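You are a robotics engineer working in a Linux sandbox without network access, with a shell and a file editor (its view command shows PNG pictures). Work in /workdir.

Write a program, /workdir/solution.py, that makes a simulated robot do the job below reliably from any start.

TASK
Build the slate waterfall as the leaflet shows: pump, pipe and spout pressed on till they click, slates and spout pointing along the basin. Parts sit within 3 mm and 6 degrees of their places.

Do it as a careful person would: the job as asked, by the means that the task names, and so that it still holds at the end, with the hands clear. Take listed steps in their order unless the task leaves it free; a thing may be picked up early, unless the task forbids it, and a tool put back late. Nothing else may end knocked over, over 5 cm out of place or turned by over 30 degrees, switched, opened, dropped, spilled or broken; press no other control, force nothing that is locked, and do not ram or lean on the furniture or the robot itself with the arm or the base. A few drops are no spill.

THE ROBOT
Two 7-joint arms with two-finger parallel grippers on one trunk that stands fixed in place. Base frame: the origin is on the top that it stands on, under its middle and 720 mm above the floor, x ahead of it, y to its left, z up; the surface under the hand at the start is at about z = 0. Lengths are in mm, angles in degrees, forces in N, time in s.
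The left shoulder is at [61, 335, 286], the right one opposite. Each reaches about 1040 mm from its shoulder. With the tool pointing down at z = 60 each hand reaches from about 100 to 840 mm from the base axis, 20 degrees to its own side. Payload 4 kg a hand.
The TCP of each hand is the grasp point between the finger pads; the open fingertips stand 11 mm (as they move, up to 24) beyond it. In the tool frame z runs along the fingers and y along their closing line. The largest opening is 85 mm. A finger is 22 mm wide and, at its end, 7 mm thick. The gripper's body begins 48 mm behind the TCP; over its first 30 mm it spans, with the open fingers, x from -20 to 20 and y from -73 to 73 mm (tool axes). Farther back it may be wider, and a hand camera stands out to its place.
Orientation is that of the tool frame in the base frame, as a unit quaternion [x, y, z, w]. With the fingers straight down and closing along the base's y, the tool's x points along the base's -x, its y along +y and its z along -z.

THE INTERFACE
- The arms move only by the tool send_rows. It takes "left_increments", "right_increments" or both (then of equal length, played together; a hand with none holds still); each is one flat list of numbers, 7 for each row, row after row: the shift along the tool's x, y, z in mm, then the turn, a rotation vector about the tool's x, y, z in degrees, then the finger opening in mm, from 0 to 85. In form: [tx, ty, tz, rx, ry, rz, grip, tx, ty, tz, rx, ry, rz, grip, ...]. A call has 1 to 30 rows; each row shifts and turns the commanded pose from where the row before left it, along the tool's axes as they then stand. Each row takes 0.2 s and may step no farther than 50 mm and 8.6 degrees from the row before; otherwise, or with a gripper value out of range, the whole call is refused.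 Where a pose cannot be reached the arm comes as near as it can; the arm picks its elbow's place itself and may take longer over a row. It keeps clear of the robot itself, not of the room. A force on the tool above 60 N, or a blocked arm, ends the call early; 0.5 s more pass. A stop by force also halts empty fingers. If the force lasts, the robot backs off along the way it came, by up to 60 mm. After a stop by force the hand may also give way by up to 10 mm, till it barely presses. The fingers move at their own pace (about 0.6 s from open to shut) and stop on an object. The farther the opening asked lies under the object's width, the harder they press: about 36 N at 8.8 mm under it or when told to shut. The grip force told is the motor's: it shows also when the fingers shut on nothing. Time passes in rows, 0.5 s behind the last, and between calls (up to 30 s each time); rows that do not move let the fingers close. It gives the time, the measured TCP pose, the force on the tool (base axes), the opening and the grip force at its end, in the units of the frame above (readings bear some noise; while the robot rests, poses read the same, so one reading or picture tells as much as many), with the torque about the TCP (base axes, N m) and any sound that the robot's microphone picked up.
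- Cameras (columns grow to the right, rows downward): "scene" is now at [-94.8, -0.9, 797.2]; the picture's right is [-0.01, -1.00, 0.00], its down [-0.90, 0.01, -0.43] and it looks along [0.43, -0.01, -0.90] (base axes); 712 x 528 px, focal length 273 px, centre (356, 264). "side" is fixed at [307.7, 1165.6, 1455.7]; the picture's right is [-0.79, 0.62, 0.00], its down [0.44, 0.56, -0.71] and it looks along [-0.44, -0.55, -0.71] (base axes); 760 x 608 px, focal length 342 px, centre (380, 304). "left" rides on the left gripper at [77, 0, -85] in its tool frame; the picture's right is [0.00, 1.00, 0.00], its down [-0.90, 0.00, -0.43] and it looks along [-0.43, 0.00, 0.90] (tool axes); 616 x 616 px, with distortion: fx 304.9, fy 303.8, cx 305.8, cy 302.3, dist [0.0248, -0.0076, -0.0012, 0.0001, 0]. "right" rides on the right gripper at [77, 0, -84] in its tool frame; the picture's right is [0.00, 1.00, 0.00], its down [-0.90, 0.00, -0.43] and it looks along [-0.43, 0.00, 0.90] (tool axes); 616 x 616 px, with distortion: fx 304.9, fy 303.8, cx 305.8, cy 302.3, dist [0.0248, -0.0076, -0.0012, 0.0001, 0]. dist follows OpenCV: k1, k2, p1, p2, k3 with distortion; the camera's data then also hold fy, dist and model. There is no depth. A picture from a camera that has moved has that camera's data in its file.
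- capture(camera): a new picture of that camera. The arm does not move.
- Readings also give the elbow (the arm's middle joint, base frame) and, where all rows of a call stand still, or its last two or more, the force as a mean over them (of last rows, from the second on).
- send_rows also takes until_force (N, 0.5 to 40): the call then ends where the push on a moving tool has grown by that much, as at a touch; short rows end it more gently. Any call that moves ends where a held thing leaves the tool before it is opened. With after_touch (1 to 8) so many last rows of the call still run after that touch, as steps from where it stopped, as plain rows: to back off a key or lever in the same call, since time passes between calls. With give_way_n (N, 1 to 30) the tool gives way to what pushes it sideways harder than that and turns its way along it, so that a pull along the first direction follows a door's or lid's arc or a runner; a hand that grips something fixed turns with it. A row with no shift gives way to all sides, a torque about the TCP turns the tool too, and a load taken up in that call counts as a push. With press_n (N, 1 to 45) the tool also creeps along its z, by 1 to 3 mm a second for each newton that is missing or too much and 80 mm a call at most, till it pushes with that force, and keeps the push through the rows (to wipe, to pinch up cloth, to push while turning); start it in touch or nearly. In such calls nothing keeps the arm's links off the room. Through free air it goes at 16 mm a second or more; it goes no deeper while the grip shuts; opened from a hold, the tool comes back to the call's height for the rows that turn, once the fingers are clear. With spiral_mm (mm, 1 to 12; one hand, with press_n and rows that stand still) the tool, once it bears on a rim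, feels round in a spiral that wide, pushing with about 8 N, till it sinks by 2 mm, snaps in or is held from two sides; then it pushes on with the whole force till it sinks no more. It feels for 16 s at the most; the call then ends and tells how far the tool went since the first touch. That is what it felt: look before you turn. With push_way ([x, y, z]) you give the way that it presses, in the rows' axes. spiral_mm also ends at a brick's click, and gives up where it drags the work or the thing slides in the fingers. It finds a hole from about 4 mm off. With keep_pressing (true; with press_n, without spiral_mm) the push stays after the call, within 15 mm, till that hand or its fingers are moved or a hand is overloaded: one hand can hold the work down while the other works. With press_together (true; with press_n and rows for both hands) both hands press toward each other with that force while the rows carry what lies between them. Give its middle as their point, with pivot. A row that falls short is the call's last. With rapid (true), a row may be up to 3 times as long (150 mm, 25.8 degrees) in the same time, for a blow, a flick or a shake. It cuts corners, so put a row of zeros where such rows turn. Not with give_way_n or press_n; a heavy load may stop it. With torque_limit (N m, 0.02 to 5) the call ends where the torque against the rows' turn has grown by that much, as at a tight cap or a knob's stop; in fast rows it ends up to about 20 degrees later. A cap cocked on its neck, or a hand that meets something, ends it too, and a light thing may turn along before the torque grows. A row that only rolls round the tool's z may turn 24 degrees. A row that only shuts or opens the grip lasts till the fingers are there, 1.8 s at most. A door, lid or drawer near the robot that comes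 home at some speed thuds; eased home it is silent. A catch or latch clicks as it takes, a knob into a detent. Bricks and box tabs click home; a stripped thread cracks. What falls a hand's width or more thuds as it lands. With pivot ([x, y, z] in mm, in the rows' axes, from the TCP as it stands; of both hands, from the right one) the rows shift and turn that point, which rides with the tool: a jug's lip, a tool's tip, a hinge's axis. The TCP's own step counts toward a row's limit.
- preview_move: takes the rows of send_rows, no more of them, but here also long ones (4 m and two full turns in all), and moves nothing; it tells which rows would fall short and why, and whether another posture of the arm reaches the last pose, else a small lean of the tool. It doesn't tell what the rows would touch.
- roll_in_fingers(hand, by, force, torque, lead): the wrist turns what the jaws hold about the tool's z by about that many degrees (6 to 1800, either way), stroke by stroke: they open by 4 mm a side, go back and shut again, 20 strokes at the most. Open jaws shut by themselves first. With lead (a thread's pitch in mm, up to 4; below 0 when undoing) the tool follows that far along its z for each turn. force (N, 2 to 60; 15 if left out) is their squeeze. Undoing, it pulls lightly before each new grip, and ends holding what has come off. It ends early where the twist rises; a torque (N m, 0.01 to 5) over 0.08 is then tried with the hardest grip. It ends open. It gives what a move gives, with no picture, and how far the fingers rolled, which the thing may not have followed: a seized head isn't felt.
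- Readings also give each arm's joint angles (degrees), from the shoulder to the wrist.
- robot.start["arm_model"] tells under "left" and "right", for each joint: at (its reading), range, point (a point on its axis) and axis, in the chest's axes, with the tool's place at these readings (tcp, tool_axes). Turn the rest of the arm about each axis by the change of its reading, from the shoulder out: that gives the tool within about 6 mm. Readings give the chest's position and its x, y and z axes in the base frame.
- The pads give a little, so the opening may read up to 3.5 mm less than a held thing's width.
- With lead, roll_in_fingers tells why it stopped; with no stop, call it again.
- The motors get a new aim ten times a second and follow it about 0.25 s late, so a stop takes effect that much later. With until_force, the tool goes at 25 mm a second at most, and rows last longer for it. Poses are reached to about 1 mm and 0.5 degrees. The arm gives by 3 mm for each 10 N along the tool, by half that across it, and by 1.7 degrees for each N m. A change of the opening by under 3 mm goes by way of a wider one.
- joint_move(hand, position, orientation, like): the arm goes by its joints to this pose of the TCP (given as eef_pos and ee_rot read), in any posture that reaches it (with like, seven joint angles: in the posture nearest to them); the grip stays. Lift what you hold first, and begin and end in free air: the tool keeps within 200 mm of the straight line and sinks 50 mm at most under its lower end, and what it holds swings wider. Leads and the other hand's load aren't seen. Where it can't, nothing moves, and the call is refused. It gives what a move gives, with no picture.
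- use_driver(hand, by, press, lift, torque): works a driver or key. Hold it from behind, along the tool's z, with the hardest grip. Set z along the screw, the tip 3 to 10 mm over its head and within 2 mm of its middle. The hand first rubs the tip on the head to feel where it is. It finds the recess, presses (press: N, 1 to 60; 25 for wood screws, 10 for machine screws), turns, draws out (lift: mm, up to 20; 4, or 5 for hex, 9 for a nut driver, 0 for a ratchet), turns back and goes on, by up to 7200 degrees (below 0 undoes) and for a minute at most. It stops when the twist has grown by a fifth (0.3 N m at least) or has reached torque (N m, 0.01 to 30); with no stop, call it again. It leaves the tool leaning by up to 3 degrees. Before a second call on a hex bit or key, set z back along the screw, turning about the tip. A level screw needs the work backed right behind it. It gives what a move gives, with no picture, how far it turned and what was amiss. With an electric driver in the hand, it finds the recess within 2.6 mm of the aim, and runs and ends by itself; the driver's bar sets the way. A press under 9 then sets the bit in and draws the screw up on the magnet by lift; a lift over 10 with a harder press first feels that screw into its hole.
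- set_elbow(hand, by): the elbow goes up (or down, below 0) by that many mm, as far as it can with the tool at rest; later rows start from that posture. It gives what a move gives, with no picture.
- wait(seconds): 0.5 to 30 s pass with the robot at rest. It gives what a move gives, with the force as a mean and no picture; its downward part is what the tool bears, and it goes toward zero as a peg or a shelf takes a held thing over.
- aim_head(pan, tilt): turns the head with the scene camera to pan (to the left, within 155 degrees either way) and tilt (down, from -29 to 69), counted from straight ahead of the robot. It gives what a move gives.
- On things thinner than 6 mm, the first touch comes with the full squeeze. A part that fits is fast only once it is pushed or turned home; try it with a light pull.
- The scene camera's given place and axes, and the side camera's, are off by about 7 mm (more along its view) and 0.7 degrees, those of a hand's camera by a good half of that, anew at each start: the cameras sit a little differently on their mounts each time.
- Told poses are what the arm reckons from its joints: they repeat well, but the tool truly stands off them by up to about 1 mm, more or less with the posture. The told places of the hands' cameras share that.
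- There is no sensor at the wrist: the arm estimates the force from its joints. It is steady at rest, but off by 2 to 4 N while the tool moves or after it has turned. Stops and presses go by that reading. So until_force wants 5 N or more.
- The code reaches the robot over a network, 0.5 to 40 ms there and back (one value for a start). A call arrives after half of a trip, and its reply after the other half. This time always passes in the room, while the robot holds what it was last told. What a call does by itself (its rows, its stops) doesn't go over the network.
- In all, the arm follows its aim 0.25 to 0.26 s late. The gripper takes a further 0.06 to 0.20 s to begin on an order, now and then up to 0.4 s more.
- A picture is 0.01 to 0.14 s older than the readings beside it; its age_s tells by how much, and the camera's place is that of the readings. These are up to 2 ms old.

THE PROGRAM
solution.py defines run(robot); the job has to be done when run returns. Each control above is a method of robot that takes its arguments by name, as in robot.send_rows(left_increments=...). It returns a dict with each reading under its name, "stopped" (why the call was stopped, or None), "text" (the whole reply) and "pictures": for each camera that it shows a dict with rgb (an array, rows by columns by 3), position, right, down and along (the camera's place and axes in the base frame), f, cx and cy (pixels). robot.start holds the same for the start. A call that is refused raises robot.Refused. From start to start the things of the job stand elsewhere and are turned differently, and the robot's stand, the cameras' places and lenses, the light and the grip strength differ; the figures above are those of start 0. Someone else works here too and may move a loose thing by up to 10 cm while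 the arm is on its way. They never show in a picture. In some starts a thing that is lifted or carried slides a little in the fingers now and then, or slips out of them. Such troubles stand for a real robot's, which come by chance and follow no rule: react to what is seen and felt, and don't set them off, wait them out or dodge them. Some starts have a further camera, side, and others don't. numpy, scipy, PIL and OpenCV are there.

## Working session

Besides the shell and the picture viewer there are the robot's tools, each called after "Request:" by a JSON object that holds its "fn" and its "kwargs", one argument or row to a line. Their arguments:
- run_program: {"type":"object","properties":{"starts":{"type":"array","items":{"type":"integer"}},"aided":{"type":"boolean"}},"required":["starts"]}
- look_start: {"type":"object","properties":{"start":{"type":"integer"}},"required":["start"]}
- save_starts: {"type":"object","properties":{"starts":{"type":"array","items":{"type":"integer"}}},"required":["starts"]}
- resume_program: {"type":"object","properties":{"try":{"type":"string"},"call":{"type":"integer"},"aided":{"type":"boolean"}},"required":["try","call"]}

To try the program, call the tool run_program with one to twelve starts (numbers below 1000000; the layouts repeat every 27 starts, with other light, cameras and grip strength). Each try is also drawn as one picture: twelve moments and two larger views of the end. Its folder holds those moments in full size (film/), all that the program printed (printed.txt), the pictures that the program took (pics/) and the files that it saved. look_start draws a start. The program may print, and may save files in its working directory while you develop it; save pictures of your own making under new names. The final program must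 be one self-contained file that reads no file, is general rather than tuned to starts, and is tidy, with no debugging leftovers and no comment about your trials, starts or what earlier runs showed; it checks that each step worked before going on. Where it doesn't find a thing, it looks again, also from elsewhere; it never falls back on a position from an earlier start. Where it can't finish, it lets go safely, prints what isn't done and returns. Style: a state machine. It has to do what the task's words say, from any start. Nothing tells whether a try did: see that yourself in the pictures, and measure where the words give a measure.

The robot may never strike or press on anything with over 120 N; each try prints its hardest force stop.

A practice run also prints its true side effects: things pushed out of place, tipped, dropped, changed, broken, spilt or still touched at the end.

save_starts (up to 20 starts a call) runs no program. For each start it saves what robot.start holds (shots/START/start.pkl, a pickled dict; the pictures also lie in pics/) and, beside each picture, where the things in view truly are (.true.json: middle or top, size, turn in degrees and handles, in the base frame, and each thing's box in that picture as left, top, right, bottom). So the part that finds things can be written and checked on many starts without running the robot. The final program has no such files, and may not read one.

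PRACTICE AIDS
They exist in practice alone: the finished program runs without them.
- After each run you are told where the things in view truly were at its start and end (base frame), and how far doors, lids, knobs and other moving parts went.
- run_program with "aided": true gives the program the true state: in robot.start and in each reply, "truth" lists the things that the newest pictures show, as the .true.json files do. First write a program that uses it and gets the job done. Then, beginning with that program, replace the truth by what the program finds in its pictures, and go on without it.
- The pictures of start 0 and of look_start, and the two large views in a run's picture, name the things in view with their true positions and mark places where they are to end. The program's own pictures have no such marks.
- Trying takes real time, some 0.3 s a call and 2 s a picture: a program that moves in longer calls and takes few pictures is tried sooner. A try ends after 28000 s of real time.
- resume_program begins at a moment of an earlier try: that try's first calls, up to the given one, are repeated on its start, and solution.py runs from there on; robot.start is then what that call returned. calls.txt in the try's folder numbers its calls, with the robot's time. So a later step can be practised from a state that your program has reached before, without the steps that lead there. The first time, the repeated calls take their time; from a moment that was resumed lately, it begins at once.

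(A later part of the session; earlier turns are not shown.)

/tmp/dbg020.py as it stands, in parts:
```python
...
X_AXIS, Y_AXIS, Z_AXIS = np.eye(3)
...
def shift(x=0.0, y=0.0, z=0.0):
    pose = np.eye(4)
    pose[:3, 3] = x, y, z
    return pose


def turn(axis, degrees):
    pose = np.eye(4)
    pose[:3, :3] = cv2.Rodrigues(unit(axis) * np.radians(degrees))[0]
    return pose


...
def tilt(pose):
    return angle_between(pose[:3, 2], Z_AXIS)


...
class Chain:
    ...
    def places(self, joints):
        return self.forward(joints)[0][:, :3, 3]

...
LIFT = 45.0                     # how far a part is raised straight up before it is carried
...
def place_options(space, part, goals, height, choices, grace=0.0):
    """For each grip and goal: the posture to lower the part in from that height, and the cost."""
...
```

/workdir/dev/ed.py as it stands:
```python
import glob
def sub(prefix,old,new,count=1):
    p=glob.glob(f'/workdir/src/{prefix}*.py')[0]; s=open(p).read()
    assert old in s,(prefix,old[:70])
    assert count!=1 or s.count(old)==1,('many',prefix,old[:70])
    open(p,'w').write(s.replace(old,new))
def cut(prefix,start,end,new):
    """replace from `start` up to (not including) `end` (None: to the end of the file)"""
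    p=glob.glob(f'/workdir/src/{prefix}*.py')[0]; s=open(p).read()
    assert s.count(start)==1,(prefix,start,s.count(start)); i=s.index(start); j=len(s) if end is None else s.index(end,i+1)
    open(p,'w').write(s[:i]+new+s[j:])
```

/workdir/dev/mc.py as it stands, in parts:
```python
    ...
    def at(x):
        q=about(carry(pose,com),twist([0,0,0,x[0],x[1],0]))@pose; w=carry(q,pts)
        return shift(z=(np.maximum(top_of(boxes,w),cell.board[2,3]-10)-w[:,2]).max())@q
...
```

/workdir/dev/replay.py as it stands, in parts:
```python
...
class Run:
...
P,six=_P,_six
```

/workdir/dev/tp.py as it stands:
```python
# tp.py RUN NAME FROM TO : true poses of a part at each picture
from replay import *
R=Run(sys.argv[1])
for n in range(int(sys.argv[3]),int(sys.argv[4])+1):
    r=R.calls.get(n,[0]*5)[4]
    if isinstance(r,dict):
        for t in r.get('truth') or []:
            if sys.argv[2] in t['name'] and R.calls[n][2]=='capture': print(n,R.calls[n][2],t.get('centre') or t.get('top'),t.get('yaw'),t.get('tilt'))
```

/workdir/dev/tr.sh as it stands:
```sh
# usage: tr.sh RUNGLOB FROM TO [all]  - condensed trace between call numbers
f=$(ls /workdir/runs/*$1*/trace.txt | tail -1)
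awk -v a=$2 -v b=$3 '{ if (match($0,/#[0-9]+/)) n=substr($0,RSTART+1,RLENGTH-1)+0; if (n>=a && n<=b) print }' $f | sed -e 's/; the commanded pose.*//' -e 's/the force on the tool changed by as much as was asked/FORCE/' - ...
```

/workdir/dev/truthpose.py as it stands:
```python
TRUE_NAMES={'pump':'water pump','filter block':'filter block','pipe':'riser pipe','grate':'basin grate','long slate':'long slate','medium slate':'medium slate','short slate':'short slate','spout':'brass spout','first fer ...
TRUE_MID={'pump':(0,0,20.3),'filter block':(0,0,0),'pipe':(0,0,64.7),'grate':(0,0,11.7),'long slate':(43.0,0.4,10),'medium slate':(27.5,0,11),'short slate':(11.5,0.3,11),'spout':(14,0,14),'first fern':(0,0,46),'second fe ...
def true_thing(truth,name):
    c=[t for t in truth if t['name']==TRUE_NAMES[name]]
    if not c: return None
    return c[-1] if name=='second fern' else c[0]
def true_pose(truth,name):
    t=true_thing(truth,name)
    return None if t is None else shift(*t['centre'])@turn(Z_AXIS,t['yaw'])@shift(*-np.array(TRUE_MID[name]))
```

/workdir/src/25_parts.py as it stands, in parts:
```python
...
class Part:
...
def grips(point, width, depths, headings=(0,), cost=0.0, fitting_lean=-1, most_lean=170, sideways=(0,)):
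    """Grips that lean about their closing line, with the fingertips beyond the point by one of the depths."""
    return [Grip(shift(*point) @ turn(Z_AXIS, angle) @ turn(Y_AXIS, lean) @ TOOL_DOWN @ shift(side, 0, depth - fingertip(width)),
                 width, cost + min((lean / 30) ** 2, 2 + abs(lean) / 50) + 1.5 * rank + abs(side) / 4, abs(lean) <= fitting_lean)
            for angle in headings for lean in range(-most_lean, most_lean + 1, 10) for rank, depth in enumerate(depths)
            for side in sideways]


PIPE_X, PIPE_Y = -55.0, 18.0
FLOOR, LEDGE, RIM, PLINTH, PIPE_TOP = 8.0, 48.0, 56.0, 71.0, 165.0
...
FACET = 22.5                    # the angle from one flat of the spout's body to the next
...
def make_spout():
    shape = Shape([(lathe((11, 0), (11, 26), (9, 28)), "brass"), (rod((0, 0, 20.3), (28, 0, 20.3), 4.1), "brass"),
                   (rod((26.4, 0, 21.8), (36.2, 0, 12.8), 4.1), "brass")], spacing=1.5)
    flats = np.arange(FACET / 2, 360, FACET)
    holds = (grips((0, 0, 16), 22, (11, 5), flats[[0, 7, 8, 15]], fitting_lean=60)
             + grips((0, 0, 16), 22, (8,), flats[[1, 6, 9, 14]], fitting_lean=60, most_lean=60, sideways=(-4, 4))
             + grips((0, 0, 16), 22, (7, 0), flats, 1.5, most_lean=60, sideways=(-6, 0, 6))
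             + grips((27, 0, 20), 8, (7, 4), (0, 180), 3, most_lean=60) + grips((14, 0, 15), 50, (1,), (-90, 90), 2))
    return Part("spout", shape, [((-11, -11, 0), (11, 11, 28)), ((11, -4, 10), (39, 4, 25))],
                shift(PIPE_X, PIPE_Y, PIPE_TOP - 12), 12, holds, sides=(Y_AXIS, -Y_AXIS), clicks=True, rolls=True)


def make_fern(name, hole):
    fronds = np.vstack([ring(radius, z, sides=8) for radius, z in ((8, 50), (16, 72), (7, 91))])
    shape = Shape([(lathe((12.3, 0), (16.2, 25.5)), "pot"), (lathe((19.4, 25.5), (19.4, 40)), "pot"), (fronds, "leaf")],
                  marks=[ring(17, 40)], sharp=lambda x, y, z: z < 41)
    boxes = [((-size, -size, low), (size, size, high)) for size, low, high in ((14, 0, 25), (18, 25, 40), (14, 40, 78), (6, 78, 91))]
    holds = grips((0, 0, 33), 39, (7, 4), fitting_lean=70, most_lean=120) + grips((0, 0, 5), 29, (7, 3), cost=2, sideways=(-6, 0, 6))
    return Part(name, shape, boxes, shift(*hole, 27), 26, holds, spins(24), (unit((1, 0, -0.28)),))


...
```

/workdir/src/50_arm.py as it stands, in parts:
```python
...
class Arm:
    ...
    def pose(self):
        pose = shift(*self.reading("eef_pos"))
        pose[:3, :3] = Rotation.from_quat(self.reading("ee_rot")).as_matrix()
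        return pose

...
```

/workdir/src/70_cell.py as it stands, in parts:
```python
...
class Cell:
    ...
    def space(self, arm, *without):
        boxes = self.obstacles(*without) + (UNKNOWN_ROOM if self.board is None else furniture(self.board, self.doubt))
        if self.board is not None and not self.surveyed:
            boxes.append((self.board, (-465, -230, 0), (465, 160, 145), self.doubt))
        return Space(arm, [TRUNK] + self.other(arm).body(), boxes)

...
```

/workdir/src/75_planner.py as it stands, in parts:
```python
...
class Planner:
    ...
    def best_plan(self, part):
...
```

View /tmp/a.png

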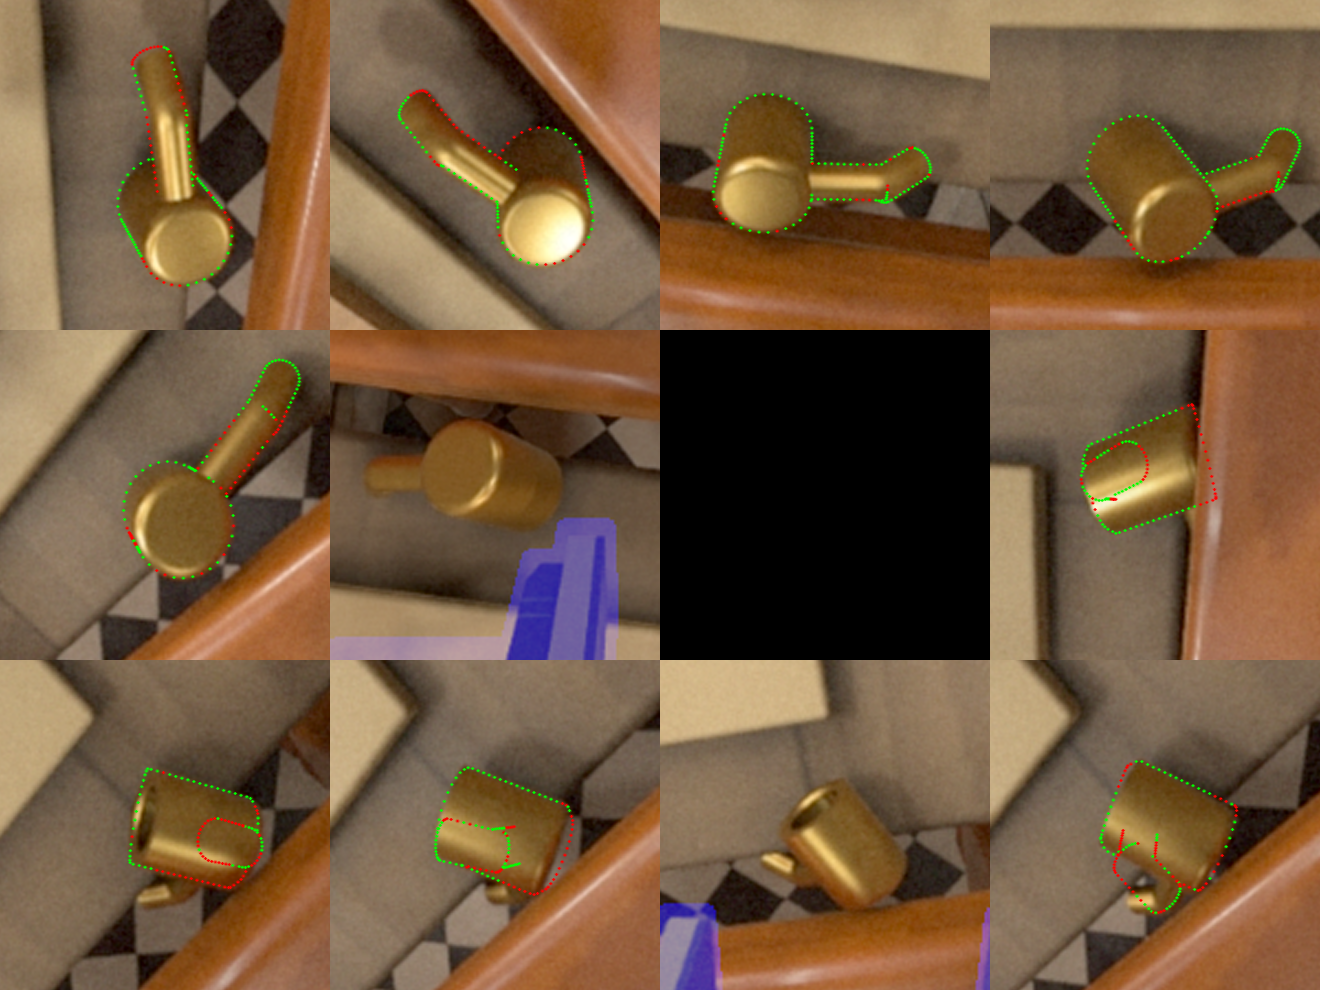

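```bash
cd /workdir/dev; bash tr.sh 025_start708 352 470 | cut -c1-170;  python3 tp.py 025_start708 spout 350 560 | awk '{k=$3$4$5$6$7; if(k!=p)print; p=k}'; bash tr.sh 025_start708 396 410 all | cut -c1-170;
```

```text
  sighting spout 0.73 [418.8,-385.6,8.9] yaw 55.5 tilt 0.0
PLAN spout #357 t=687
  plan spout right aside 0 cost 2.4 w 22 open 40.0 tool [-5.7,-3.8,31.5] yaw -146.2 tilt 170.0
PICK spout #357 t=687
#362 s r UF12 -> [418.2,-392.6,41.8] F[-0.6,1.0,2.2] w40.3  
CARRY spout #365 t=704
#366 joint r  -> [410.5,-213.2,144.0] F[-0.4,0.2,2.5] w0.0 stopped: the held thing left the tool
!! CARRY: the spout slipped out of the fingers
RECOVER spout #367 t=708
CHOOSE spout #367 t=708
LOCATE spout #367 t=708
  sighting spout 0.69 [422.7,-326.4,38.9] yaw -66.7 tilt 177.1
  sighting spout 0.70 [423.2,-326.9,38.6] yaw -66.5 tilt 179.1
PLAN spout #375 t=721
  plan spout right aside 1 cost 0.9 w 36.0 open 46.0 tool [12.6,-3.1,-3.3] yaw -26.5 tilt 0.9
DRAG spout #375 t=721
#380 s r UF12 -> [431.2,-338.1,42.2] F[0.3,-0.7,1.3] w46.1  
#383 s r UF12 -> [372.8,-202.7,56.4] F[-0.3,-0.1,-0.4] w21.2  
#384 s r UF12 -> [359.2,-170.8,55.9] F[-0.4,-0.1,-0.2] w21.2  
#385 s r UF12 -> [358.9,-170.5,42.4] F[-0.1,-0.5,5.3] w21.2  
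CHOOSE spout #387 t=764
LOCATE spout #387 t=764
  sighting spout 0.63 [348.2,-161.5,39.1] yaw -54.4 tilt 179.5
PLAN spout #391 t=768
  plan spout left aside 1 cost 8.3 w 50 open 68.0 tool [14.0,-13.0,-0.5] yaw -90.0 tilt 40.0
PICK spout #391 t=768
#401 s l UF12 -> [367.6,-164.2,38.8] F[0.1,1.3,-0.9] w68.0  
!! PICK: the fingers did not get to the spout
RECOVER spout #404 t=827
CHOOSE spout #404 t=827
LOCATE spout #404 t=827
  sighting spout 0.73 [352.7,-174.6,38.1] yaw -69.1 tilt 179.7
PLAN spout #412 t=847
  plan spout right aside 1 cost 8.9 w 50 open 68.0 tool [14.0,-13.0,-0.5] yaw 90.0 tilt 40.0
PICK spout #412 t=847
#418 s r UF12 -> [369.2,-182.6,38.7] F[0.3,0.4,0.1] w68.0  
!! PICK: the fingers did not get to the spout
RECOVER spout #421 t=898
CHOOSE spout #421 t=898
LOCATE spout #421 t=898
  sighting spout 0.72 [353.9,-187.0,38.9] yaw -85.2 tilt 179.7
PLAN spout #425 t=903
  plan spout right aside 1 cost 8.4 w 50 open 68.0 tool [14.0,-13.0,-0.5] yaw -90.0 tilt 40.0
PICK spout #425 t=903
#431 s r UF12 -> [368.9,-199.9,39.4] F[0.8,0.4,0.7] w68.4  
!! PICK: the fingers did not get to the spout
RECOVER spout #434 t=950
CHOOSE spout #434 t=950
LOCATE spout #434 t=950
  sighting spout 0.63 [350.7,-201.7,38.3] yaw -96.0 tilt 179.7
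PLAN spout #438 t=955
  plan spout left aside 1 cost 9.1 w 50 open 68.0 tool [14.0,13.0,-0.5] yaw 90.0 tilt 40.0
PICK spout #438 t=955
#449 s l UF12 -> [336.0,-213.1,38.7] F[1.5,0.8,0.4] w68.0  
!! PICK: the fingers did not get to the spout
RECOVER spout #452 t=1012
CHOOSE spout #452 t=1012
LOCATE spout #452 t=1012
  sighting spout 0.70 [352.5,-214.6,37.8] yaw -83.2 tilt 179.0
PLAN spout #462 t=1033
  plan spout right aside 1 cost 11.7 w 50 open 68.0 tool [14.0,-13.0,-0.5] yaw -90.0 tilt 40.0
PICK spout #462 t=1033
#467 s r UF12 -> [367.2,-226.5,38.0] F[-0.5,-1.2,0.9] w68.8  
!! PICK: the fingers did not get to the spout
RECOVER spout #470 t=1074
CHOOSE spout #470 t=1074
LOCATE spout #470 t=1074
355 capture [427.0, -374.0, 24.0] 55.0 0
365 capture [427.0, -374.0, 69.0] 55.0 1
369 capture [429.0, -340.0, 24.0] -66.0 180
389 capture [356.0, -173.0, 24.0] -54.0 180
410 capture [357.0, -187.0, 24.0] -69.0 180
423 capture [355.0, -201.0, 24.0] -85.0 180
436 capture [349.0, -215.0, 24.0] -96.0 180
460 capture [354.0, -228.0, 24.0] -83.0 180
473 capture [344.0, -240.0, 24.0] -118.0 180
486 capture [332.0, -249.0, 24.0] -129.0 180
499 capture [317.0, -254.0, 24.0] -145.0 180
#396 joint l  -> [281.8,471.0,269.1] F[-1.8,0.3,-1.5] w68.0  
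#397 joint l  -> [207.7,158.7,229.9] F[-0.7,-0.8,-0.6] w68.0  
#398 joint l  -> [387.6,-150.4,70.0] F[-2.3,0.4,-1.7] w68.0  
#399 pic 124 left
#400 s l  -> [388.3,-149.5,69.6] F[-1.9,0.8,-1.9] w68.0  
#401 s l UF12 -> [367.6,-164.2,38.8] F[0.1,1.3,-0.9] w68.0  
#402 s l  -> [367.5,-164.5,39.2] F[-0.4,0.8,-0.7] w22.3  
#403 s l  -> [367.5,-164.5,39.1] F[-0.2,0.7,-0.6] w68.0  
#404 s l  -> [389.4,-150.0,70.0] F[0.1,0.5,-1.5] w68.0  
!! PICK: the fingers did not get to the spout
RECOVER spout #404 t=827
CHOOSE spout #404 t=827
LOCATE spout #404 t=827
#405 joint l  -> [207.3,159.0,230.2] F[1.9,-1.7,1.2] w68.0  
#406 joint l  -> [281.4,471.6,269.0] F[1.6,-2.6,0.6] w68.0  
#407 joint l  -> [-62.7,598.4,310.0] F[1.8,1.0,0.1] w68.0  
#408 joint r  -> [265.3,-554.2,202.4] F[0.8,0.8,-0.1] w46.1  
#409 joint r  -> [334.1,-239.7,105.6] F[-0.1,0.0,-1.1] w46.1  
#410 pic 125 right
```

```bash
cd /workdir; grep -l "spout slipped" runs/*/trace.txt; ls runs/*/trace.txt | wc -l; grep -h "slipped" runs/0{1,2}*/trace.txt | sed 's/.*the \(.*\) slipped.*/\1/' | sort | uniq -c; cat dev/mc.py; cat src/40_kin.py | sed -n '/def fingertip/,$p'
```

```text
runs/011_start68/trace.txt
runs/016_start103/trace.txt
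runs/020_start120/trace.txt
runs/025_start708/trace.txt
85
      1 filter block
      4 grate
      4 long slate
      3 medium slate
      2 pipe
      5 pump
      2 second fern
      6 short slate
      4 spout
from layouts import *
from scipy.optimize import minimize
def surface(p):
    pts=[]
    for c,_ in p.shape.solids:
        h=ConvexHull(c); w=np.random.default_rng(0).dirichlet([.5]*3,60)
        for s in h.simplices:
            tri=c[s]; pts.append(tri); 
            if length(np.cross(tri[1]-tri[0],tri[2]-tri[0]))>60: pts.append(w@tri)
    return np.vstack(pts)
def rest(cell,p,pose):
    pts=surface(p); boxes=[(cell.board,*b) for b in SUPPORTS[:2]]; com=np.array(p.shape.middle)*[1,1,.7]
    def at(x):
        q=about(carry(pose,com),twist([0,0,0,x[0],x[1],0]))@pose; w=carry(q,pts)
        return shift(z=(np.maximum(top_of(boxes,w),cell.board[2,3]-10)-w[:,2]).max())@q
    r=minimize(lambda x:carry(at(x),com)[2],[0,0],method='Nelder-Mead',options=dict(initial_simplex=[[0,0],[3,0],[0,3]],xatol=.2,fatol=.01))
    return at(r.x if length(r.x)>2 else (0,0))
def chain(B,cell,p):
    s=''
    for _ in range(6):
        pl=B.planner.best_plan(p)
        if pl is None: return s+'FAIL'
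        T=pl.transfer; q=pl.part; s+=f"{pl.state.name[0]}{'' if q is p else q.name[:3]}:{T.arm.name[0]}{pl.cost:.0f} "
        if not pl.places: return s
        q.pose=rest(cell,q,pl.places[place_options(cell.space(T.arm,q),q,pl.places,LIFT,[T])[1][0].argmin()])
    return s+'FAIL-LOOP'
if __name__=='__main__':
  for seed in map(int,sys.argv[1:]):
    rng=np.random.default_rng(seed); n=rng.integers(27); k=rng.choice([0,0,1,1,3,4,5,6,7,8,9]); B,cell=setup(n,k); p=cell.kit[k]; t=time.time(); clutter=B.planner.clutter(p); old=p.pose
    for _ in range(300):
        d=rng.uniform(-100,100,2); q=shift(*d)@about(p.middle,turn(Z_AXIS,rng.uniform(0,360) if k!=3 else rng.uniform(-30,30)))@levelled(old,p.shape.middle)
        loc=carry(inverse(cell.board)@q,p.shape.middle)
        if length(d)>100 or abs(loc[0])>460 or not -250<loc[1]<135: continue
        if clutter.clearance(*placed_balls([cell.on_floor(p,q)],p.balls()))[0]>2: p.pose=rest(cell,p,q); break
    loc=carry(inverse(cell.board),p.middle); d=f'{seed} L{n} {p.name} {loc[:2].round()} yaw {heading((inverse(cell.board)@p.pose)[:3,0]):.0f} tilt {tilt(p.pose):.0f}:'
    print(d,chain(B,cell,p),f'[{time.time()-t:.0f}s]',flush=True)
def fingertip(opening):
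    """How far the fingertips stand beyond the grasp point."""
    return float(np.sqrt(57.15 ** 2 - (opening / 2 - 5.3) ** 2) - 32.4)


@cache
def hand_balls(opening):
    """Balls (x, y, z, radius) that fill the gripper and its camera, in the tool frame."""
    tip, inner = fingertip(opening), opening / 2
    finger = (grid((-9, -4.5, 0, 4.5, 9), (inner + 1.5, inner + 6), (tip - 1.5,), 1.5)
              + grid((-7.3, 0, 7.3), (inner + 3.7,), tip - np.arange(6, 36, 7), 3.7)
              + grid((-3.5, 3.5), (inner + 9,), tip - np.arange(12, 40, 8), 4.5))
    for y, z in np.linspace((inner + 12, tip - 47), (16, -80), 4):
        finger += grid((-11, 0, 11), (y,), (z,), 8.5)
    for y, z in np.linspace((inner + 24, tip - 52), (56 + opening / 10, -63 - 0.29 * opening), 4):
        finger += grid((-6, 6), (y,), (z,), 8.5)
    finger = np.array(finger + grid((0,), (40,), (-82,), 14))
    body = (grid((-8, 8), (-10, 10), (-59, -76), 12) + grid((-22, 22), (-18, 18), (-97,), 15)
            + grid((0,), (0,), (-118, -140), 40) + grid((-45,), (-8, 8), (-96, -112), 16)
            + grid((53,), (0,), (-110,), 17) + grid((81,), (-8, 8), (-99,), 19) + grid((58,), (-26, 0, 26), (-155,), 27))
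    return np.vstack([finger, finger * [1, -1, 1, 1], body])


def hand_solids(opening):
    """The corners of the convex pieces of the gripper that its own camera sees, in the tool frame."""
    tip, inner = fingertip(opening), opening / 2
    knuckle = block(-19, 19, inner + 3, inner + 33, tip - 58, tip - 42)
    finger = [block(-11, 11, inner, inner + 8, tip - 38, tip), block(-8, 8, inner + 2, inner + 14, tip - 45, tip - 6),
              np.vstack([knuckle, block(-14, 14, inner + 2, inner + 20, tip - 45, tip - 37), block(-20, 20, 6, 75, -85, -75)])]
    return finger + [piece * [1, -1, 1] for piece in finger] + [np.vstack([oblong(-15, 15, -22, 22, -48), oblong(-32, 32, -35, 35, -84)])]


def placed_balls(poses, balls):
    poses = np.asarray(poses)
    return balls[:, :3] @ poses[:, :3, :3].transpose(0, 2, 1) + poses[:, None, :3, 3], balls[:, 3]


def arm_balls(points, axes):
    """Centres and radii of balls that fill the links between the given joints."""
    centres, radii = [], []
    for a, b, shares, radius in ((1, 3, np.linspace(0.2, 0.88, 6), 54), (3, 5, np.linspace(0.17, 0.85, 5), 52),
                                 (5, 6, np.linspace(0.25, 1, 4), 42)):
        centres += [points[:, a] + share * (points[:, b] - points[:, a]) for share in shares]
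        radii += [radius] * len(shares)
    for joint, offset, radius in ((3, 30, 56), (5, 20, 45)):
        centres += [points[:, joint] + side * offset * axes[:, joint] for side in (-1, 1)]
        radii += [radius] * 2
    return np.stack(centres, axis=1), np.array(radii, float)


def beam(start, end, radius):
    """The obstacle made of all that is within the radius of the line from start to end."""
    return shift(*start) @ swing(Z_AXIS, end - start + 1e-6), (0, 0, 0), (0, 0, length(end - start)), radius
```

```bash
cd /workdir; for r in 011_start68 016_start103 020_start120; do echo == $r; sed -n '/spout slipped/,$p' runs/$r/trace.txt | grep -E "plan spout|sighting spout|^!!|in place spout" | head -12 | cut -c1-140; done; echo; grep -h "plan spout" runs/0{1,2}*/trace.txt | awk '{print $5,$8,$9}' | sort | uniq -c; echo; grep -h "sighting spout" runs/0{1,2}*/trace.txt | awk '$3>0.5 && $NF>20' | wc -l; cat dev/layouts.py | head -30
```

```text
== 011_start68
!! PICK: the spout slipped out of the fingers
!! LOCATE: the left arm was stopped on its way
      sighting spout 0.60 [288.2, -433.2, 4.3] yaw 155.6 tilt 26.0
      plan spout left aside 1 cost 5.4 w 22 open 40.0 tool [3.0, -3.0, 40.1] yaw 135.0 tilt 170.0
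      sighting spout 0.84 [360.1, -95.0, 10.3] yaw 161.5 tilt 0.0
      plan spout right aside 0 cost 1.5 w 22 open 40.0 tool [2.3, 0.0, 29.3] yaw 180.0 tilt 170.0
      in place spout True [0.4, -0.1, 0.6, 0.1, -0.0, 0.3]
      in place spout True [0.4, -0.2, 0.6, -0.0, -0.1, -0.2]
!! The waterfall is built.
!! t=920 pics=145 cpu=143 real=1366
== 016_start103
!! SET_DOWN: the spout slipped out of the fingers
      sighting spout 0.84 [384.9, -334.3, -31.7] yaw 97.3 tilt 0.0
      plan spout right aside 0 cost 2.5 w 22 open 40.0 tool [2.6, -1.2, 32.2] yaw 155.0 tilt 170.0
      in place spout True [0.4, -0.9, 1.3, 0.3, -0.3, 0.3]
      in place spout True [0.2, -0.1, 0.3, 0.0, 0.0, 0.2]
!! The waterfall is built.
!! t=810 pics=147 cpu=163 real=1661
== 020_start120
!! CARRY: the spout slipped out of the fingers
      sighting spout 0.72 [511.0, -317.1, -17.7] yaw 102.8 tilt 91.5
      sighting spout 0.73 [510.1, -317.2, -18.7] yaw 103.1 tilt 91.8
      plan spout right aside 1 cost 1.0 w 60.0 open 78.0 tool [10.1, 12.6, 13.3] yaw -175.4 tilt 88.2
      sighting spout 0.68 [508.9, -332.1, -18.5] yaw 95.3 tilt 91.1
      plan spout right aside 1 cost 1.0 w 60.0 open 78.0 tool [9.7, 12.5, 13.2] yaw -168.7 tilt 88.9
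      sighting spout 0.69 [511.7, -360.7, -18.2] yaw 93.8 tilt 92.1
      plan spout right aside 1 cost 7.2 w 50 open 68.0 tool [14.0, 20.2, 15.0] yaw -90.0 tilt 90.0
      sighting spout 0.67 [367.1, -328.8, -17.7] yaw 58.6 tilt 93.2
      plan spout right aside 1 cost 7.2 w 50 open 68.0 tool [14.0, 20.2, 15.0] yaw -90.0 tilt 90.0
      sighting spout 0.68 [366.5, -328.3, -18.4] yaw 58.5 tilt 92.4
      plan spout right aside 1 cost 12.3 w 22 open 28.0 tool [-11.3, 16.9, 30.9] yaw -56.2 tilt 140.0

     63 0 w 22
      1 1 w 0
     10 1 w 22
      1 1 w 28.0
      1 1 w 36.0
      1 1 w 40.0
     14 1 w 50
      2 1 w 60.0
      7 1 w 8

20
from common import *
if 'sol' not in sys.modules: load_src()
S=sys.modules['sol']; from sol import *
exec(open('/workdir/dev/truthpose.py').read())
np.set_printoptions(suppress=True,precision=1)
def layout(n):
    T=[]
    for f in glob.glob(f'/workdir/shots/{n}/pics/*.true.json')+[g for k in range(n+27,300,27) for g in glob.glob(f'/workdir/shots/{k}/pics/*.true.json')]:
        for t in json.load(open(f))['things']:
            if 'centre' in t and not any(u['name']==t['name'] and u['centre']==t['centre'] for u in T): T.append(t)
    basin=true_pose(T,'basin'); basin=shift(710,-347,-30)@turn(Z_AXIS,180) if basin is None else basin; board=basin@shift(85,0,0); P={'basin':basin}
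    solid=Boxes([(board,np.add(lo,(0,0,-100)),hi) for lo,hi in SUPPORTS])
    for p in make_kit():
        t=true_thing(T,p.name)
        if t is None or (p.name=='second fern' and t is true_thing(T,'first fern')): P[p.name]=None; continue
        pose=true_pose(T,p.name)
        if t['tilt']:
            c=[]
            for a in range(0,360,5):
                R=turn((np.cos(np.radians(a)),np.sin(np.radians(a)),0),t['tilt']); R=turn(Z_AXIS,t['yaw']-heading(R[:3,0]))@R if not p.round and t['tilt']<80 else R@turn(Z_AXIS,a-90)
                q=shift(*t['centre'])@R@shift(*-np.array(TRUE_MID[p.name])); cl=solid.clearance(carry(q,p.shape.points),0)
                out=(np.array(t['centre'])-board[:3,3])@board[:3,:3]; out=board[:3,0]*np.sign(out[0]) if abs(out[0])-425>abs(out[1])-140 else board[:3,1]*np.sign(out[1])
                c.append((abs(cl)*.3-unit(q[:3,2]*[1,1,0])@out*3,a,q))
            pose=min(c)[2]
        P[p.name]=pose
    return board,P
def setup(n,upto=None):
    st=pickle.load(open(f'/workdir/shots/{n}/start.pkl','rb')); B=Builder(types.SimpleNamespace(start=st)); cell=B.cell
    cell.board,P=layout(n); cell.surveyed=True
    for p in cell.kit+[cell.basin]: p.pose=P[p.name]
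```

```bash
cd /workdir/dev; python3 - <<'E'
from ed import *
cut('25','    flats = np.arange(FACET / 2','\n\ndef make_fern','''    flats = np.arange(FACET / 2, 360, FACET)
    holds = (grips((0, 0, 16), 22, (11, 5), flats[[0, 7, 8, 15]], fitting_lean=60)
             + grips((0, 0, 16), 22, (8, 1), flats[[0, 1, 6, 7, 8, 9, 14, 15]], fitting_lean=60, most_lean=60, sideways=(-4, 4))
             + grips((0, 0, 16), 22, (7, 0), flats, 1.5, most_lean=60, sideways=(-6, 0, 6))
             + grips((27, 0, 20), 8, (7, 4), (0, 180), 3, most_lean=60) + grips((14, 0, 15), 50, (8,), (-90, 90), 4, most_lean=30))
    holds += [replace(grip, tool=shift(z=14) @ turn(X_AXIS, 90) @ grip.tool)
              for grip in grips((0, 0, 0), 28, (6, 1), (0, 180), sideways=(-5, 0, 5))]
    backs = tuple(turn(Z_AXIS, angle)[:3, 0] for angle in flats[[7, 8]])
    return Part("spout", shape, [((-11, -11, 0), (11, 11, 28)), ((11, -4, 10), (39, 4, 25))],
                shift(PIPE_X, PIPE_Y, PIPE_TOP - 12), 12, holds, sides=backs, clicks=True, rolls=True)
''')
E
cat > v4.py <<'E'
from replay import *
from mc import rest
def chain(B,cell,p):
    for _ in range(5):
        t=time.time(); pl=B.planner.best_plan(p)
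        if pl is None: print('FAIL'); return
        T=pl.transfer; q=pl.part; print(f"  {pl.state.name} {q.name} {T.arm.name} {pl.cost:.1f}/{T.cost:.1f} w{T.width} tool {P(T.tool)} lean {180-tilt(T.lies@T.tool):.0f} [{time.time()-t:.0f}s]")
        if not pl.places: return
        q.pose=pl.places[place_options(cell.space(T.arm,q),q,pl.places,LIFT,[T])[1][0].argmin()]; print('    ->',P(q.pose), q.pose[2,:3])
for a in sys.argv[1:]:
    name,n=a.split(':'); R=Run(name); B=R.at(int(n),'PLAN'); p=B.part; print(name,P(p.pose),len(p.possible_grips)); chain(B,B.cell,p)
E
grep -n "PLAN spout" ../runs/020_start120/trace.txt; grep -n "def _thaw" -A14 tail.py; python3 v4.py 025_start708:375 025_start708:391 025_start705:380 025_start705:392 2>&1 | grep -v "  plan"
```

```text
498:PLAN spout #301 t=547 cpu=109 real=1174
527:PLAN spout #320 t=586 cpu=117 real=1254
557:PLAN spout #339 t=632 cpu=126 real=1326
578:PLAN spout #354 t=671 cpu=142 real=1401
599:PLAN spout #369 t=713 cpu=160 real=1479
626:PLAN spout #387 t=774 cpu=196 real=1618
653:PLAN spout #405 t=834 cpu=234 real=1747
686:PLAN spout #429 t=907 cpu=292 real=1908
17:def _thaw(B,blob):
18-    s=_pickle.loads(blob); c=B.cell; parts=[c.basin]+c.kit
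19-    def dec(v):
20-        if isinstance(v,tuple) and v and isinstance(v[0],str) and v[0][0]=='@':
21-            if v[0]=='@part': return parts[v[1]]
22-            if v[0]=='@arm': return c.arms[v[1]]
23-            if v[0]=='@state': return State[v[1]]
24-            o=object.__new__(globals()[v[1]]); vars(o).update({k:dec(x) for k,x in v[2].items()}); return o
25-        if isinstance(v,list): return [dec(x) for x in v]
26-        return v
27-    for o,d in [(B,s['B']),(c,s['cell']),*zip(c.arms,s['arms']),*zip(parts,s['parts'])]: vars(o).update({k:dec(v) for k,v in d.items()})
28-    c.readings.update(s['readings'])
29-def _P(T): return 'None' if T is None else f"{np.round(T[:3,3],1).tolist()} yaw {heading(T[:3,0]):.1f} tilt {tilt(T):.1f}"
30-def _six(T): return str(np.round(np.r_[T[:3,3],turn_vector(T)],1).tolist())
31-class _Proxy:
025_start708 [423.2, -326.9, 38.6] yaw -66.5 tilt 179.1 1746
  PICK spout right 16.6/11.6 w22 tool [14.6, -2.9, 3.5] yaw 168.8 tilt 50.0 lean 50 [53s]
    -> [332.7, -202.1, 21.2] yaw 168.8 tilt 90.0 [ 1.  -0.2 -0. ]
  PICK spout right 6.3/6.3 w22 tool [17.8, -3.5, 31.4] yaw -11.2 tilt 140.0 lean 50 [1s]
025_start708 [348.2, -161.5, 39.1] yaw -54.4 tilt 179.5 1746
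  PICK spout right 17.3/10.3 w22 tool [14.6, 2.9, 3.5] yaw 11.3 tilt 50.0 lean 50 [55s]
    -> [316.0, -206.6, 21.2] yaw 41.3 tilt 90.0 [ 1.   0.2 -0. ]
  PICK spout right 5.9/5.9 w22 tool [13.4, 2.7, 26.0] yaw 11.3 tilt 140.0 lean 50 [1s]
025_start705 [371.2, -429.5, 0.3] yaw 10.1 tilt 0.0 1746
  PICK spout right 5.7/4.7 w50 tool [14.0, 0.0, 28.2] yaw -90.0 tilt 180.0 lean 0 [3s]
    -> [393.0, -187.3, 10.3] yaw 119.9 tilt 0.0 [ 0. -0.  1.]
  PICK spout right 1.2/1.2 w22 tool [-2.3, -0.5, 29.3] yaw -168.8 tilt 170.0 lean 10 [1s]
025_start705 [378.5, -430.2, 4.2] yaw 7.1 tilt 25.9 1746
  SHOVE spout left 10.2/5.1 w0 tool [-38.6, 11.5, 8.7] yaw -104.7 tilt 133.5 lean 30 [35s]
    -> [467.8, -419.2, 5.1] yaw 7.1 tilt 25.9 [-0.4  0.2  0.9]
  PICK spout right 6.2/5.2 w22 tool [-5.7, 3.8, 31.5] yaw -33.8 tilt 170.0 lean 16 [6s]
    -> [347.2, 311.0, 10.3] yaw 89.9 tilt 0.0 [ 0. -0.  1.]
  PICK spout right 1.6/1.6 w22 tool [-2.3, -0.5, 29.3] yaw 11.3 tilt 170.0 lean 10 [1s]
```

```bash
cd /workdir/dev; python3 - <<'E'
from ed import *
sub('25','(8, 1), flats[[0, 1, 6, 7, 8, 9, 14, 15]]','(8,), flats[[1, 6, 9, 14]]')
E
cd ..; cat dev/build.py; python3 dev/build.py resume 025_start708 387 LOCATE stop "'fern' in B.part.name"
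```

```text
# usage: build.py [resume RUN CALL [STATE]] [stop EXPR]
import sys,glob,pickle
src=''.join(open(f).read() for f in sorted(glob.glob('/workdir/src/*.py')))+open('/workdir/dev/tail.py').read()
a=sys.argv[1:]
def records(run):
    f=open(glob.glob(f'/workdir/runs/*{run}*/log.pkl')[0],'rb')
    while True:
        try: yield pickle.load(f)
        except EOFError: return
if 'resume' in a:
    i=a.index('resume'); R=list(records(a[i+1])); st=[r for r in R if r[0]=='state' and r[1]==int(a[i+2]) and (len(a)<i+4 or not a[i+3].isupper() or r[2]==a[i+3])][0]
    src+=f'_RESUME={pickle.dumps((R[0][1],st[2],st[3]))!r}\n'; print('resume',st[1:3])
if 'stop' in a: src+=f"_STOP=lambda B,st,p: {a[a.index('stop')+1]}\n"
open('/workdir/solution.py','w').write(src); compile(src,'s','exec')
resume (387, 'LOCATE')
```

Request:
{"fn": "resume_program", "kwargs": {
  "try": "025_start708",
  "call": 387,
  "aided": true
}}

```text
start 708: the program ran to its end; ended at 948 s after 74 calls; force stops 0; side effects: none; picture: runs/026_start708/film.png
truly, at the start (base frame, mm): filter block middle [166.0, 232.0, 17.0], turned -173.0 degrees; basin grate middle [402.0, 345.0, 22.0], turned -90.0 degrees; long slate middle [263.0, -205.0, 20.0], turned -90.0 degrees; medium slate middle [415.0, -216.0, 21.0], turned 59.0 degrees; short slate middle [167.0, 15.0, 11.0], turned 60.0 degrees; potted button fern middle [184.0, -76.0, 46.0], turned 65.0 degrees; potted button fern middle [190.0, -318.0, 46.0], turned -158.0 degrees; water pump middle [178.0, 290.0, 20.0], turned 76.0 degrees; riser pipe middle [272.0, 415.0, 75.0], turned -90.0 degrees; brass spout middle [427.0, -374.0, 24.0], turned 55.0 degrees; wooden shirt tray middle [565.0, -25.0, 609.0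], turned -90.0 degrees; folded yellow t-shirt middle [566.0, -25.0, 616.0], turned -91.0 degrees; folded yellow t-shirt middle [568.0, -28.0, 637.0], turned -89.0 degrees; waterfall basin middle [347.0, 110.0, 38.0], turned -90.0 degrees; slate waterfall leaflet middle [601.0, -160.0, 133.0], turned -90.0 degrees; slate waterfall board middle [347.0, 25.0, 16.0], turned -90.0 degrees
truly, at the end (base frame, mm): filter block middle [366.0, 121.0, 35.0], turned -90.0 degrees; basin grate middle [348.0, 108.0, 70.0], turned -90.0 degrees; long slate middle [366.0, 120.0, 91.0], turned -90.0 degrees; medium slate middle [366.0, 137.0, 112.0], turned -90.0 degrees; short slate middle [366.0, 152.0, 134.0], turned -90.0 degrees; potted button fern middle [184.0, -76.0, 46.0], turned 65.0 degrees; potted button fern middle [190.0, -318.0, 46.0], turned -158.0 degrees; water pump middle [365.0, 164.0, 38.0], turned -90.0 degrees; riser pipe middle [365.0, 164.0, 111.0], turned 145.0 degrees; brass spout middle [366.0, 150.0, 177.0], turned -90.0 degrees; waterfall basin middle [347.0, 109.0, 38.0], turned -90.0 degrees; slate waterfall board middle [347.0, 25.0, 16.0], turned -90.0 degrees; kitchen scale middle [270.0, 670.0, 169.0], turned -90.0 degrees; yellow t-shirt middle [610.0, 279.0, 32.0], its own corners (two of the hem, then the upper outer ends) [[531.0, 275.0, 1.0], [603.0, 283.0, 1.0], [659.0, 181.0, 1.0], [555.0, 356.0, 1.0]], the middle of its top edge [694.0, 257.0, 5.0], 20% lying open; saucers drawer middle [205.0, 759.0, 15.0], slid to 0.0 (shut 0.0, open 270.0)
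truly, parts that move: dial turns from 0 (shut) to 355 (open) degrees: 0 at the start, 0 to 0 on the way, 0 at the end; clip jar lid turns from 0 (shut) to 220 (open) degrees: 220 at the start, 220 to 220 on the way, 220 at the end; saucers drawer slides from 0 (shut) to 270 (open) mm: 0 at the start, 0 to 0 on the way, 0 at the end; kitchen scale tare button slides from 0 (shut) to 2 (open) mm: -0 at the start, -0 to -0 on the way, -0 at the end
#74 stopped by harness
#74 t=948 pics=20 cpu=177 real=504
```

```bash
cd /workdir/dev; bash tr.sh 026_start708 0 470 | cut -c1-170;  python3 tp.py 026_start708 spout 0 560 | awk '{k=$3$4$5$6$7; if(k!=p)print; p=k}'; cd ..; grep -n "LOCATE spout" runs/020_start120/trace.txt;  python3 dev/build.py resume 020_start120 320 PLAN stop "'fern' in B.part.name"
```

```text
LOCATE spout #0 t=0
  sighting spout 0.64 [347.8,-161.7,38.1] yaw -54.4 tilt 179.5
PLAN spout #4 t=769
  plan spout right aside 1 cost 10.9 w 22 open 40.0 tool [12.3,-2.4,1.1] yaw -11.3 tilt 40.0
PICK spout #4 t=769
#10 s r UF12 -> [357.0,-170.4,36.4] F[-0.2,0.1,1.5] w40.0  
SET_DOWN spout #13 t=810
#15 joint_move REFUSED it found no way there; nothing moved
#20 s r UF12 -> [327.9,-227.8,33.7] F[0.2,-1.5,5.5] w22.0  
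CHOOSE spout #22 t=828
LOCATE spout #22 t=828
  sighting spout 0.69 [328.5,-228.7,22.1] yaw 37.9 tilt 93.2
PLAN spout #27 t=838
  plan spout right aside 1 cost 5.7 w 8 open 26.0 tool [35.9,-0.0,35.4] yaw -0.0 tilt 150.0
PICK spout #27 t=838
#33 s r UF12 -> [321.4,-192.3,55.5] F[-0.3,0.5,-0.1] w25.6  
  held 0.42 moved [0.0,-0.0,0.1,0.0,0.0,-0.0]
SET_DOWN spout #36 t=887
#37 joint_move REFUSED it found no way there; nothing moved
  held 0.57 moved [-1.8,0.0,-0.7,-0.0,5.7,-0.0]
#42 s r UF12 -> [338.2,-195.4,42.3] F[0.2,0.2,2.9] w8.8  
CHOOSE spout #44 t=904
LOCATE spout #44 t=904
  sighting spout 0.77 [318.0,-230.6,9.9] yaw 60.2 tilt 0.0
PLAN spout #48 t=908
  plan spout right aside 0 cost 1.6 w 22 open 40.0 tool [2.3,-0.5,29.3] yaw -11.2 tilt 170.0
PICK spout #48 t=908
#53 s r UF12 -> [319.6,-229.2,39.4] F[-0.1,1.0,-0.3] w40.0  
CARRY spout #56 t=919
#57 joint_move REFUSED it found no way there; nothing moved
AIM spout #59 t=930
  basin True [347.4,109.1,9.7] yaw -90.3 tilt 0.0
  goal-seat [-0.3,-0.1,-0.0,0.0,-0.0,0.0]
LOWER spout #64 t=933
#68 s r UF12 -> [365.4,162.1,192.6] F[-2.0,-2.5,5.7] w22.0  ['heard: snap']
PRESS spout #68 t=939
RELEASE spout #68 t=939
VERIFY spout #70 t=942
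  basin True [347.6,109.0,9.8] yaw -90.3 tilt 0.0
  in place spout True [-0.1,-0.5,0.9,0.2,-0.2,0.4]
CHOOSE spout #74 t=948
LOCATE first fern #74 t=948
!! stopped by harness
!! t=948 pics=20
2 capture [356.0, -173.0, 24.0] -54.0 180
13 capture [355.0, -173.0, 69.0] -54.0 180
18 capture [327.0, -215.0, 80.0] 21.0 90
25 capture [325.0, -214.0, 35.0] 32.0 92
36 capture [325.0, -214.0, 80.0] 31.0 92
40 capture [327.0, -216.0, 69.0] 60.0 1
46 capture [325.0, -218.0, 24.0] 60.0 0
56 capture [324.0, -218.0, 69.0] 60.0 0
60 capture [365.0, 151.0, 208.0] -90.0 0
62 capture [381.0, 151.0, 207.0] -90.0 0
64 capture [321.0, 150.0, 207.0] -90.0 0
66 capture [366.0, 150.0, 206.0] -90.0 0
72 capture [366.0, 150.0, 177.0] -90.0 0
492:LOCATE spout #297 t=539 cpu=107 real=1155
521:LOCATE spout #316 t=578 cpu=115 real=1240
546:LOCATE spout #331 t=617 cpu=121 real=1296
572:LOCATE spout #350 t=664 cpu=140 real=1387
593:LOCATE spout #365 t=705 cpu=157 real=1462
620:LOCATE spout #383 t=766 cpu=193 real=1602
647:LOCATE spout #401 t=826 cpu=231 real=1729
678:LOCATE spout #423 t=894 cpu=290 real=1890
resume (320, 'PLAN')
```

Request:
{"fn": "resume_program", "kwargs": {
  "try": "020_start120",
  "call": 320,
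  "aided": true
}}

```text
start 120: the program ran to its end; ended at 737 s after 56 calls; force stops 0; side effects: none; picture: runs/027_start120/film.png
truly, at the start (base frame, mm): filter block middle [767.0, -184.0, -23.0], turned -106.0 degrees; basin grate middle [945.0, -402.0, -18.0], turned -180.0 degrees; long slate middle [323.0, -170.0, -25.0], turned 158.0 degrees; medium slate middle [658.0, -174.0, -29.0], turned -15.0 degrees; short slate middle [413.0, -385.0, -19.0], turned -14.0 degrees; potted button fern middle [184.0, -337.0, 6.0], turned 18.0 degrees; potted button fern middle [295.0, -445.0, 16.0], turned 167.0 degrees; water pump middle [688.0, -469.0, -10.0], turned -88.0 degrees; riser pipe middle [1015.0, -272.0, 35.0], turned -180.0 degrees; brass spout middle [311.0, -313.0, -16.0], turned -65.0 degrees; slate waterfall leaflet middle [485.0, -602.0, 93.0], turned 180.0 degrees
truly, at the end (base frame, mm): filter block middle [723.0, -365.0, -5.0], turned 180.0 degrees; basin grate middle [709.0, -348.0, 30.0], turned 180.0 degrees; long slate middle [720.0, -366.0, 51.0], turned 180.0 degrees; medium slate middle [738.0, -366.0, 72.0], turned -180.0 degrees; short slate middle [754.0, -365.0, 94.0], turned -180.0 degrees; potted button fern middle [184.0, -337.0, 6.0], turned 18.0 degrees; potted button fern middle [295.0, -445.0, 16.0], turned 167.0 degrees; water pump middle [765.0, -365.0, -2.0], turned 0.0 degrees; riser pipe middle [765.0, -365.0, 71.0], turned 158.0 degrees; brass spout middle [520.0, -312.0, -21.0], turned 102.0 degrees; slate waterfall leaflet middle [485.0, -602.0, 93.0], turned 180.0 degrees; slate waterfall board middle [625.0, -347.0, -24.0], turned -180.0 degrees
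truly, parts that move: dial turns from 0 (shut) to 355 (open) degrees: 0 at the start, 0 to 0 on the way, 0 at the end; saucers drawer slides from 0 (shut) to 270 (open) mm: 0 at the start, 0 to 0 on the way, 0 at the end
#10 CARRY: the spout slipped out of the fingers
#29 SET_DOWN: the right arm was stopped on its way
#32 SET_DOWN: the right arm was stopped on its way
#35 SET_DOWN: the right arm was stopped on its way
#38 SET_DOWN: the right arm was stopped on its way
#41 SET_DOWN: the right arm was stopped on its way
#44 SET_DOWN: the right arm was stopped on its way
#47 SET_DOWN: the right arm was stopped on its way
#50 SET_DOWN: the right arm was stopped on its way
#55 the right arm was stopped on its way
#56 Not done: spout, first fern, second fern.
#56 t=737 pics=15 cpu=62 real=420
```

```bash
cd /workdir/dev; bash tr.sh 027_start120 0 36 all | cut -c1-220;  python3 tp.py 027_start120 spout 0 560 | awk '{k=$3$4$5$6$7; if(k!=p)print; p=k}'
```

```text
PLAN spout #0 t=0
  plan spout right aside 0 cost 2.6 w 22 open 40.0 tool [2.3,-0.5,29.3] yaw 168.8 tilt 170.0
PICK spout #0 t=0
#1 s r  -> [420.6,-300.9,81.8] F[0.6,2.1,2.2] w39.9  
#2 joint r  -> [380.4,-330.4,39.7] F[0.5,2.3,2.3] w39.9  
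#3 pic 1 right
#4 s r  -> [380.3,-330.4,39.7] F[0.4,2.2,2.4] w39.9  
#5 s r UF12 -> [374.0,-332.8,-0.5] F[0.5,1.6,-1.0] w39.9  
#6 s r  -> [374.0,-332.8,-0.6] F[0.7,1.5,-1.4] w22.0  
#7 s r  -> [373.7,-333.3,45.1] F[0.4,3.1,-0.4] w22.0  
#8 pic 2 right
  held 0.87 moved [-0.0,-0.2,-0.2,0.0,-0.0,-0.1]
CARRY spout #8 t=608
#9 joint r  -> [570.7,-345.2,137.5] F[0.8,1.4,1.8] w0.0 stopped: the held thing left the tool
#10 s r  -> [569.6,-344.7,136.4] F[1.3,0.8,1.2] w30.8  
!! CARRY: the spout slipped out of the fingers
RECOVER spout #10 t=613
#11 s r UF12 -> [568.6,-341.4,180.5] F[0.2,-0.2,-1.5] w30.8  
CHOOSE spout #11 t=615
LOCATE spout #11 t=615
#12 joint r  -> [551.1,-265.2,68.5] F[-0.6,-0.8,-5.0] w30.8  
#13 pic 3 right
#14 joint r  -> [505.4,-352.7,70.0] F[0.4,1.2,-1.9] w30.8  
#15 pic 4 right
  sighting spout 0.72 [511.4,-329.6,-18.0] yaw 101.4 tilt 92.3
#16 joint r  -> [455.3,-333.7,61.6] F[2.3,2.1,-1.4] w30.8  
#17 pic 5 right
#18 joint r  -> [501.8,-246.6,61.2] F[-1.3,0.0,-3.2] w30.8  
#19 pic 6 right
  sighting spout 0.72 [511.0,-329.5,-18.6] yaw 102.1 tilt 91.4
PLAN spout #19 t=630
  plan spout right aside 1 cost 8.0 w 28 open 46.0 tool [11.5,20.0,14.0] yaw -30.0 tilt 90.0
PICK spout #19 t=630
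#20 s r  -> [501.7,-246.7,61.1] F[-0.2,-0.3,-3.1] w46.0  
#21 joint r  -> [517.1,-284.2,27.8] F[-2.8,-1.3,-3.3] w46.0  
#22 pic 7 right
#23 s r  -> [517.2,-284.1,28.0] F[-2.1,-1.2,-3.9] w46.0  
#24 s r UF12 -> [521.3,-311.0,-2.1] F[0.3,1.4,1.6] w46.0  
#25 s r  -> [521.5,-311.1,-1.6] F[2.5,-0.7,2.1] w28.1  
#26 s r  -> [521.0,-310.9,43.5] F[1.6,0.3,-2.6] w28.1  
#27 pic 8 right
  held 0.56 moved [0.3,0.2,0.2,-0.0,0.0,0.2]
SET_DOWN spout #27 t=673
#28 joint r  -> [522.1,-320.3,43.1] F[-0.3,-1.4,-0.7] w28.1 stopped: the arm was blocked (upper arm on something outside)
#29 joint r  -> [520.8,-311.4,44.6] F[1.4,-0.4,-2.4] w28.1  
!! SET_DOWN: the right arm was stopped on its way
RECOVER spout #29 t=679
#30 pic 9 right
  held 0.57 moved [0.0,0.0,0.0,-0.0,0.0,0.0]
SET_DOWN spout #30 t=679
#31 joint r  -> [522.7,-320.3,44.8] F[-1.0,-0.7,-1.0] w28.1 stopped: the arm was blocked (upper arm on something outside)
#32 joint r  -> [520.7,-311.5,44.9] F[0.2,0.3,-1.3] w28.1  
!! SET_DOWN: the right arm was stopped on its way
RECOVER spout #32 t=685
#33 pic 10 right
  held 0.57 moved [0.0,0.0,0.0,-0.0,0.0,0.0]
SET_DOWN spout #33 t=685
#34 joint r  -> [521.8,-320.3,44.9] F[0.7,-0.6,0.2] w28.1 stopped: the arm was blocked (upper arm on something outside)
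#35 joint r  -> [520.8,-311.6,45.6] F[-0.2,0.3,-2.6] w28.1  
!! SET_DOWN: the right arm was stopped on its way
RECOVER spout #35 t=691
#36 pic 11 right
  held 0.57 moved [0.0,0.0,0.0,-0.0,0.0,0.0]
SET_DOWN spout #36 t=691[ WARN:0@0.661] global loadsave.cpp:275 findDecoder imread_('/workdir/runs/027_start120/pics/000_right.png'): can't open/read file: check file path/integrity
Traceback (most recent call last):
  File "/workdir/dev/tp.py", line 3, in <module>
    R=Run(sys.argv[1])
  File "/workdir/dev/replay.py", line 16, in __init__
    for c,p in s.start['pictures'].items(): p['rgb']=cv2.imread(f'{s.dir}/pics/000_{c}.png')[...,::-1].copy()
                                                     ~~~~~~~~~~~~~~~~~~~~~~~~~~~~~~~~~~~~~~~^^^^^^^^^^
TypeError: 'NoneType' object is not subscriptable
```

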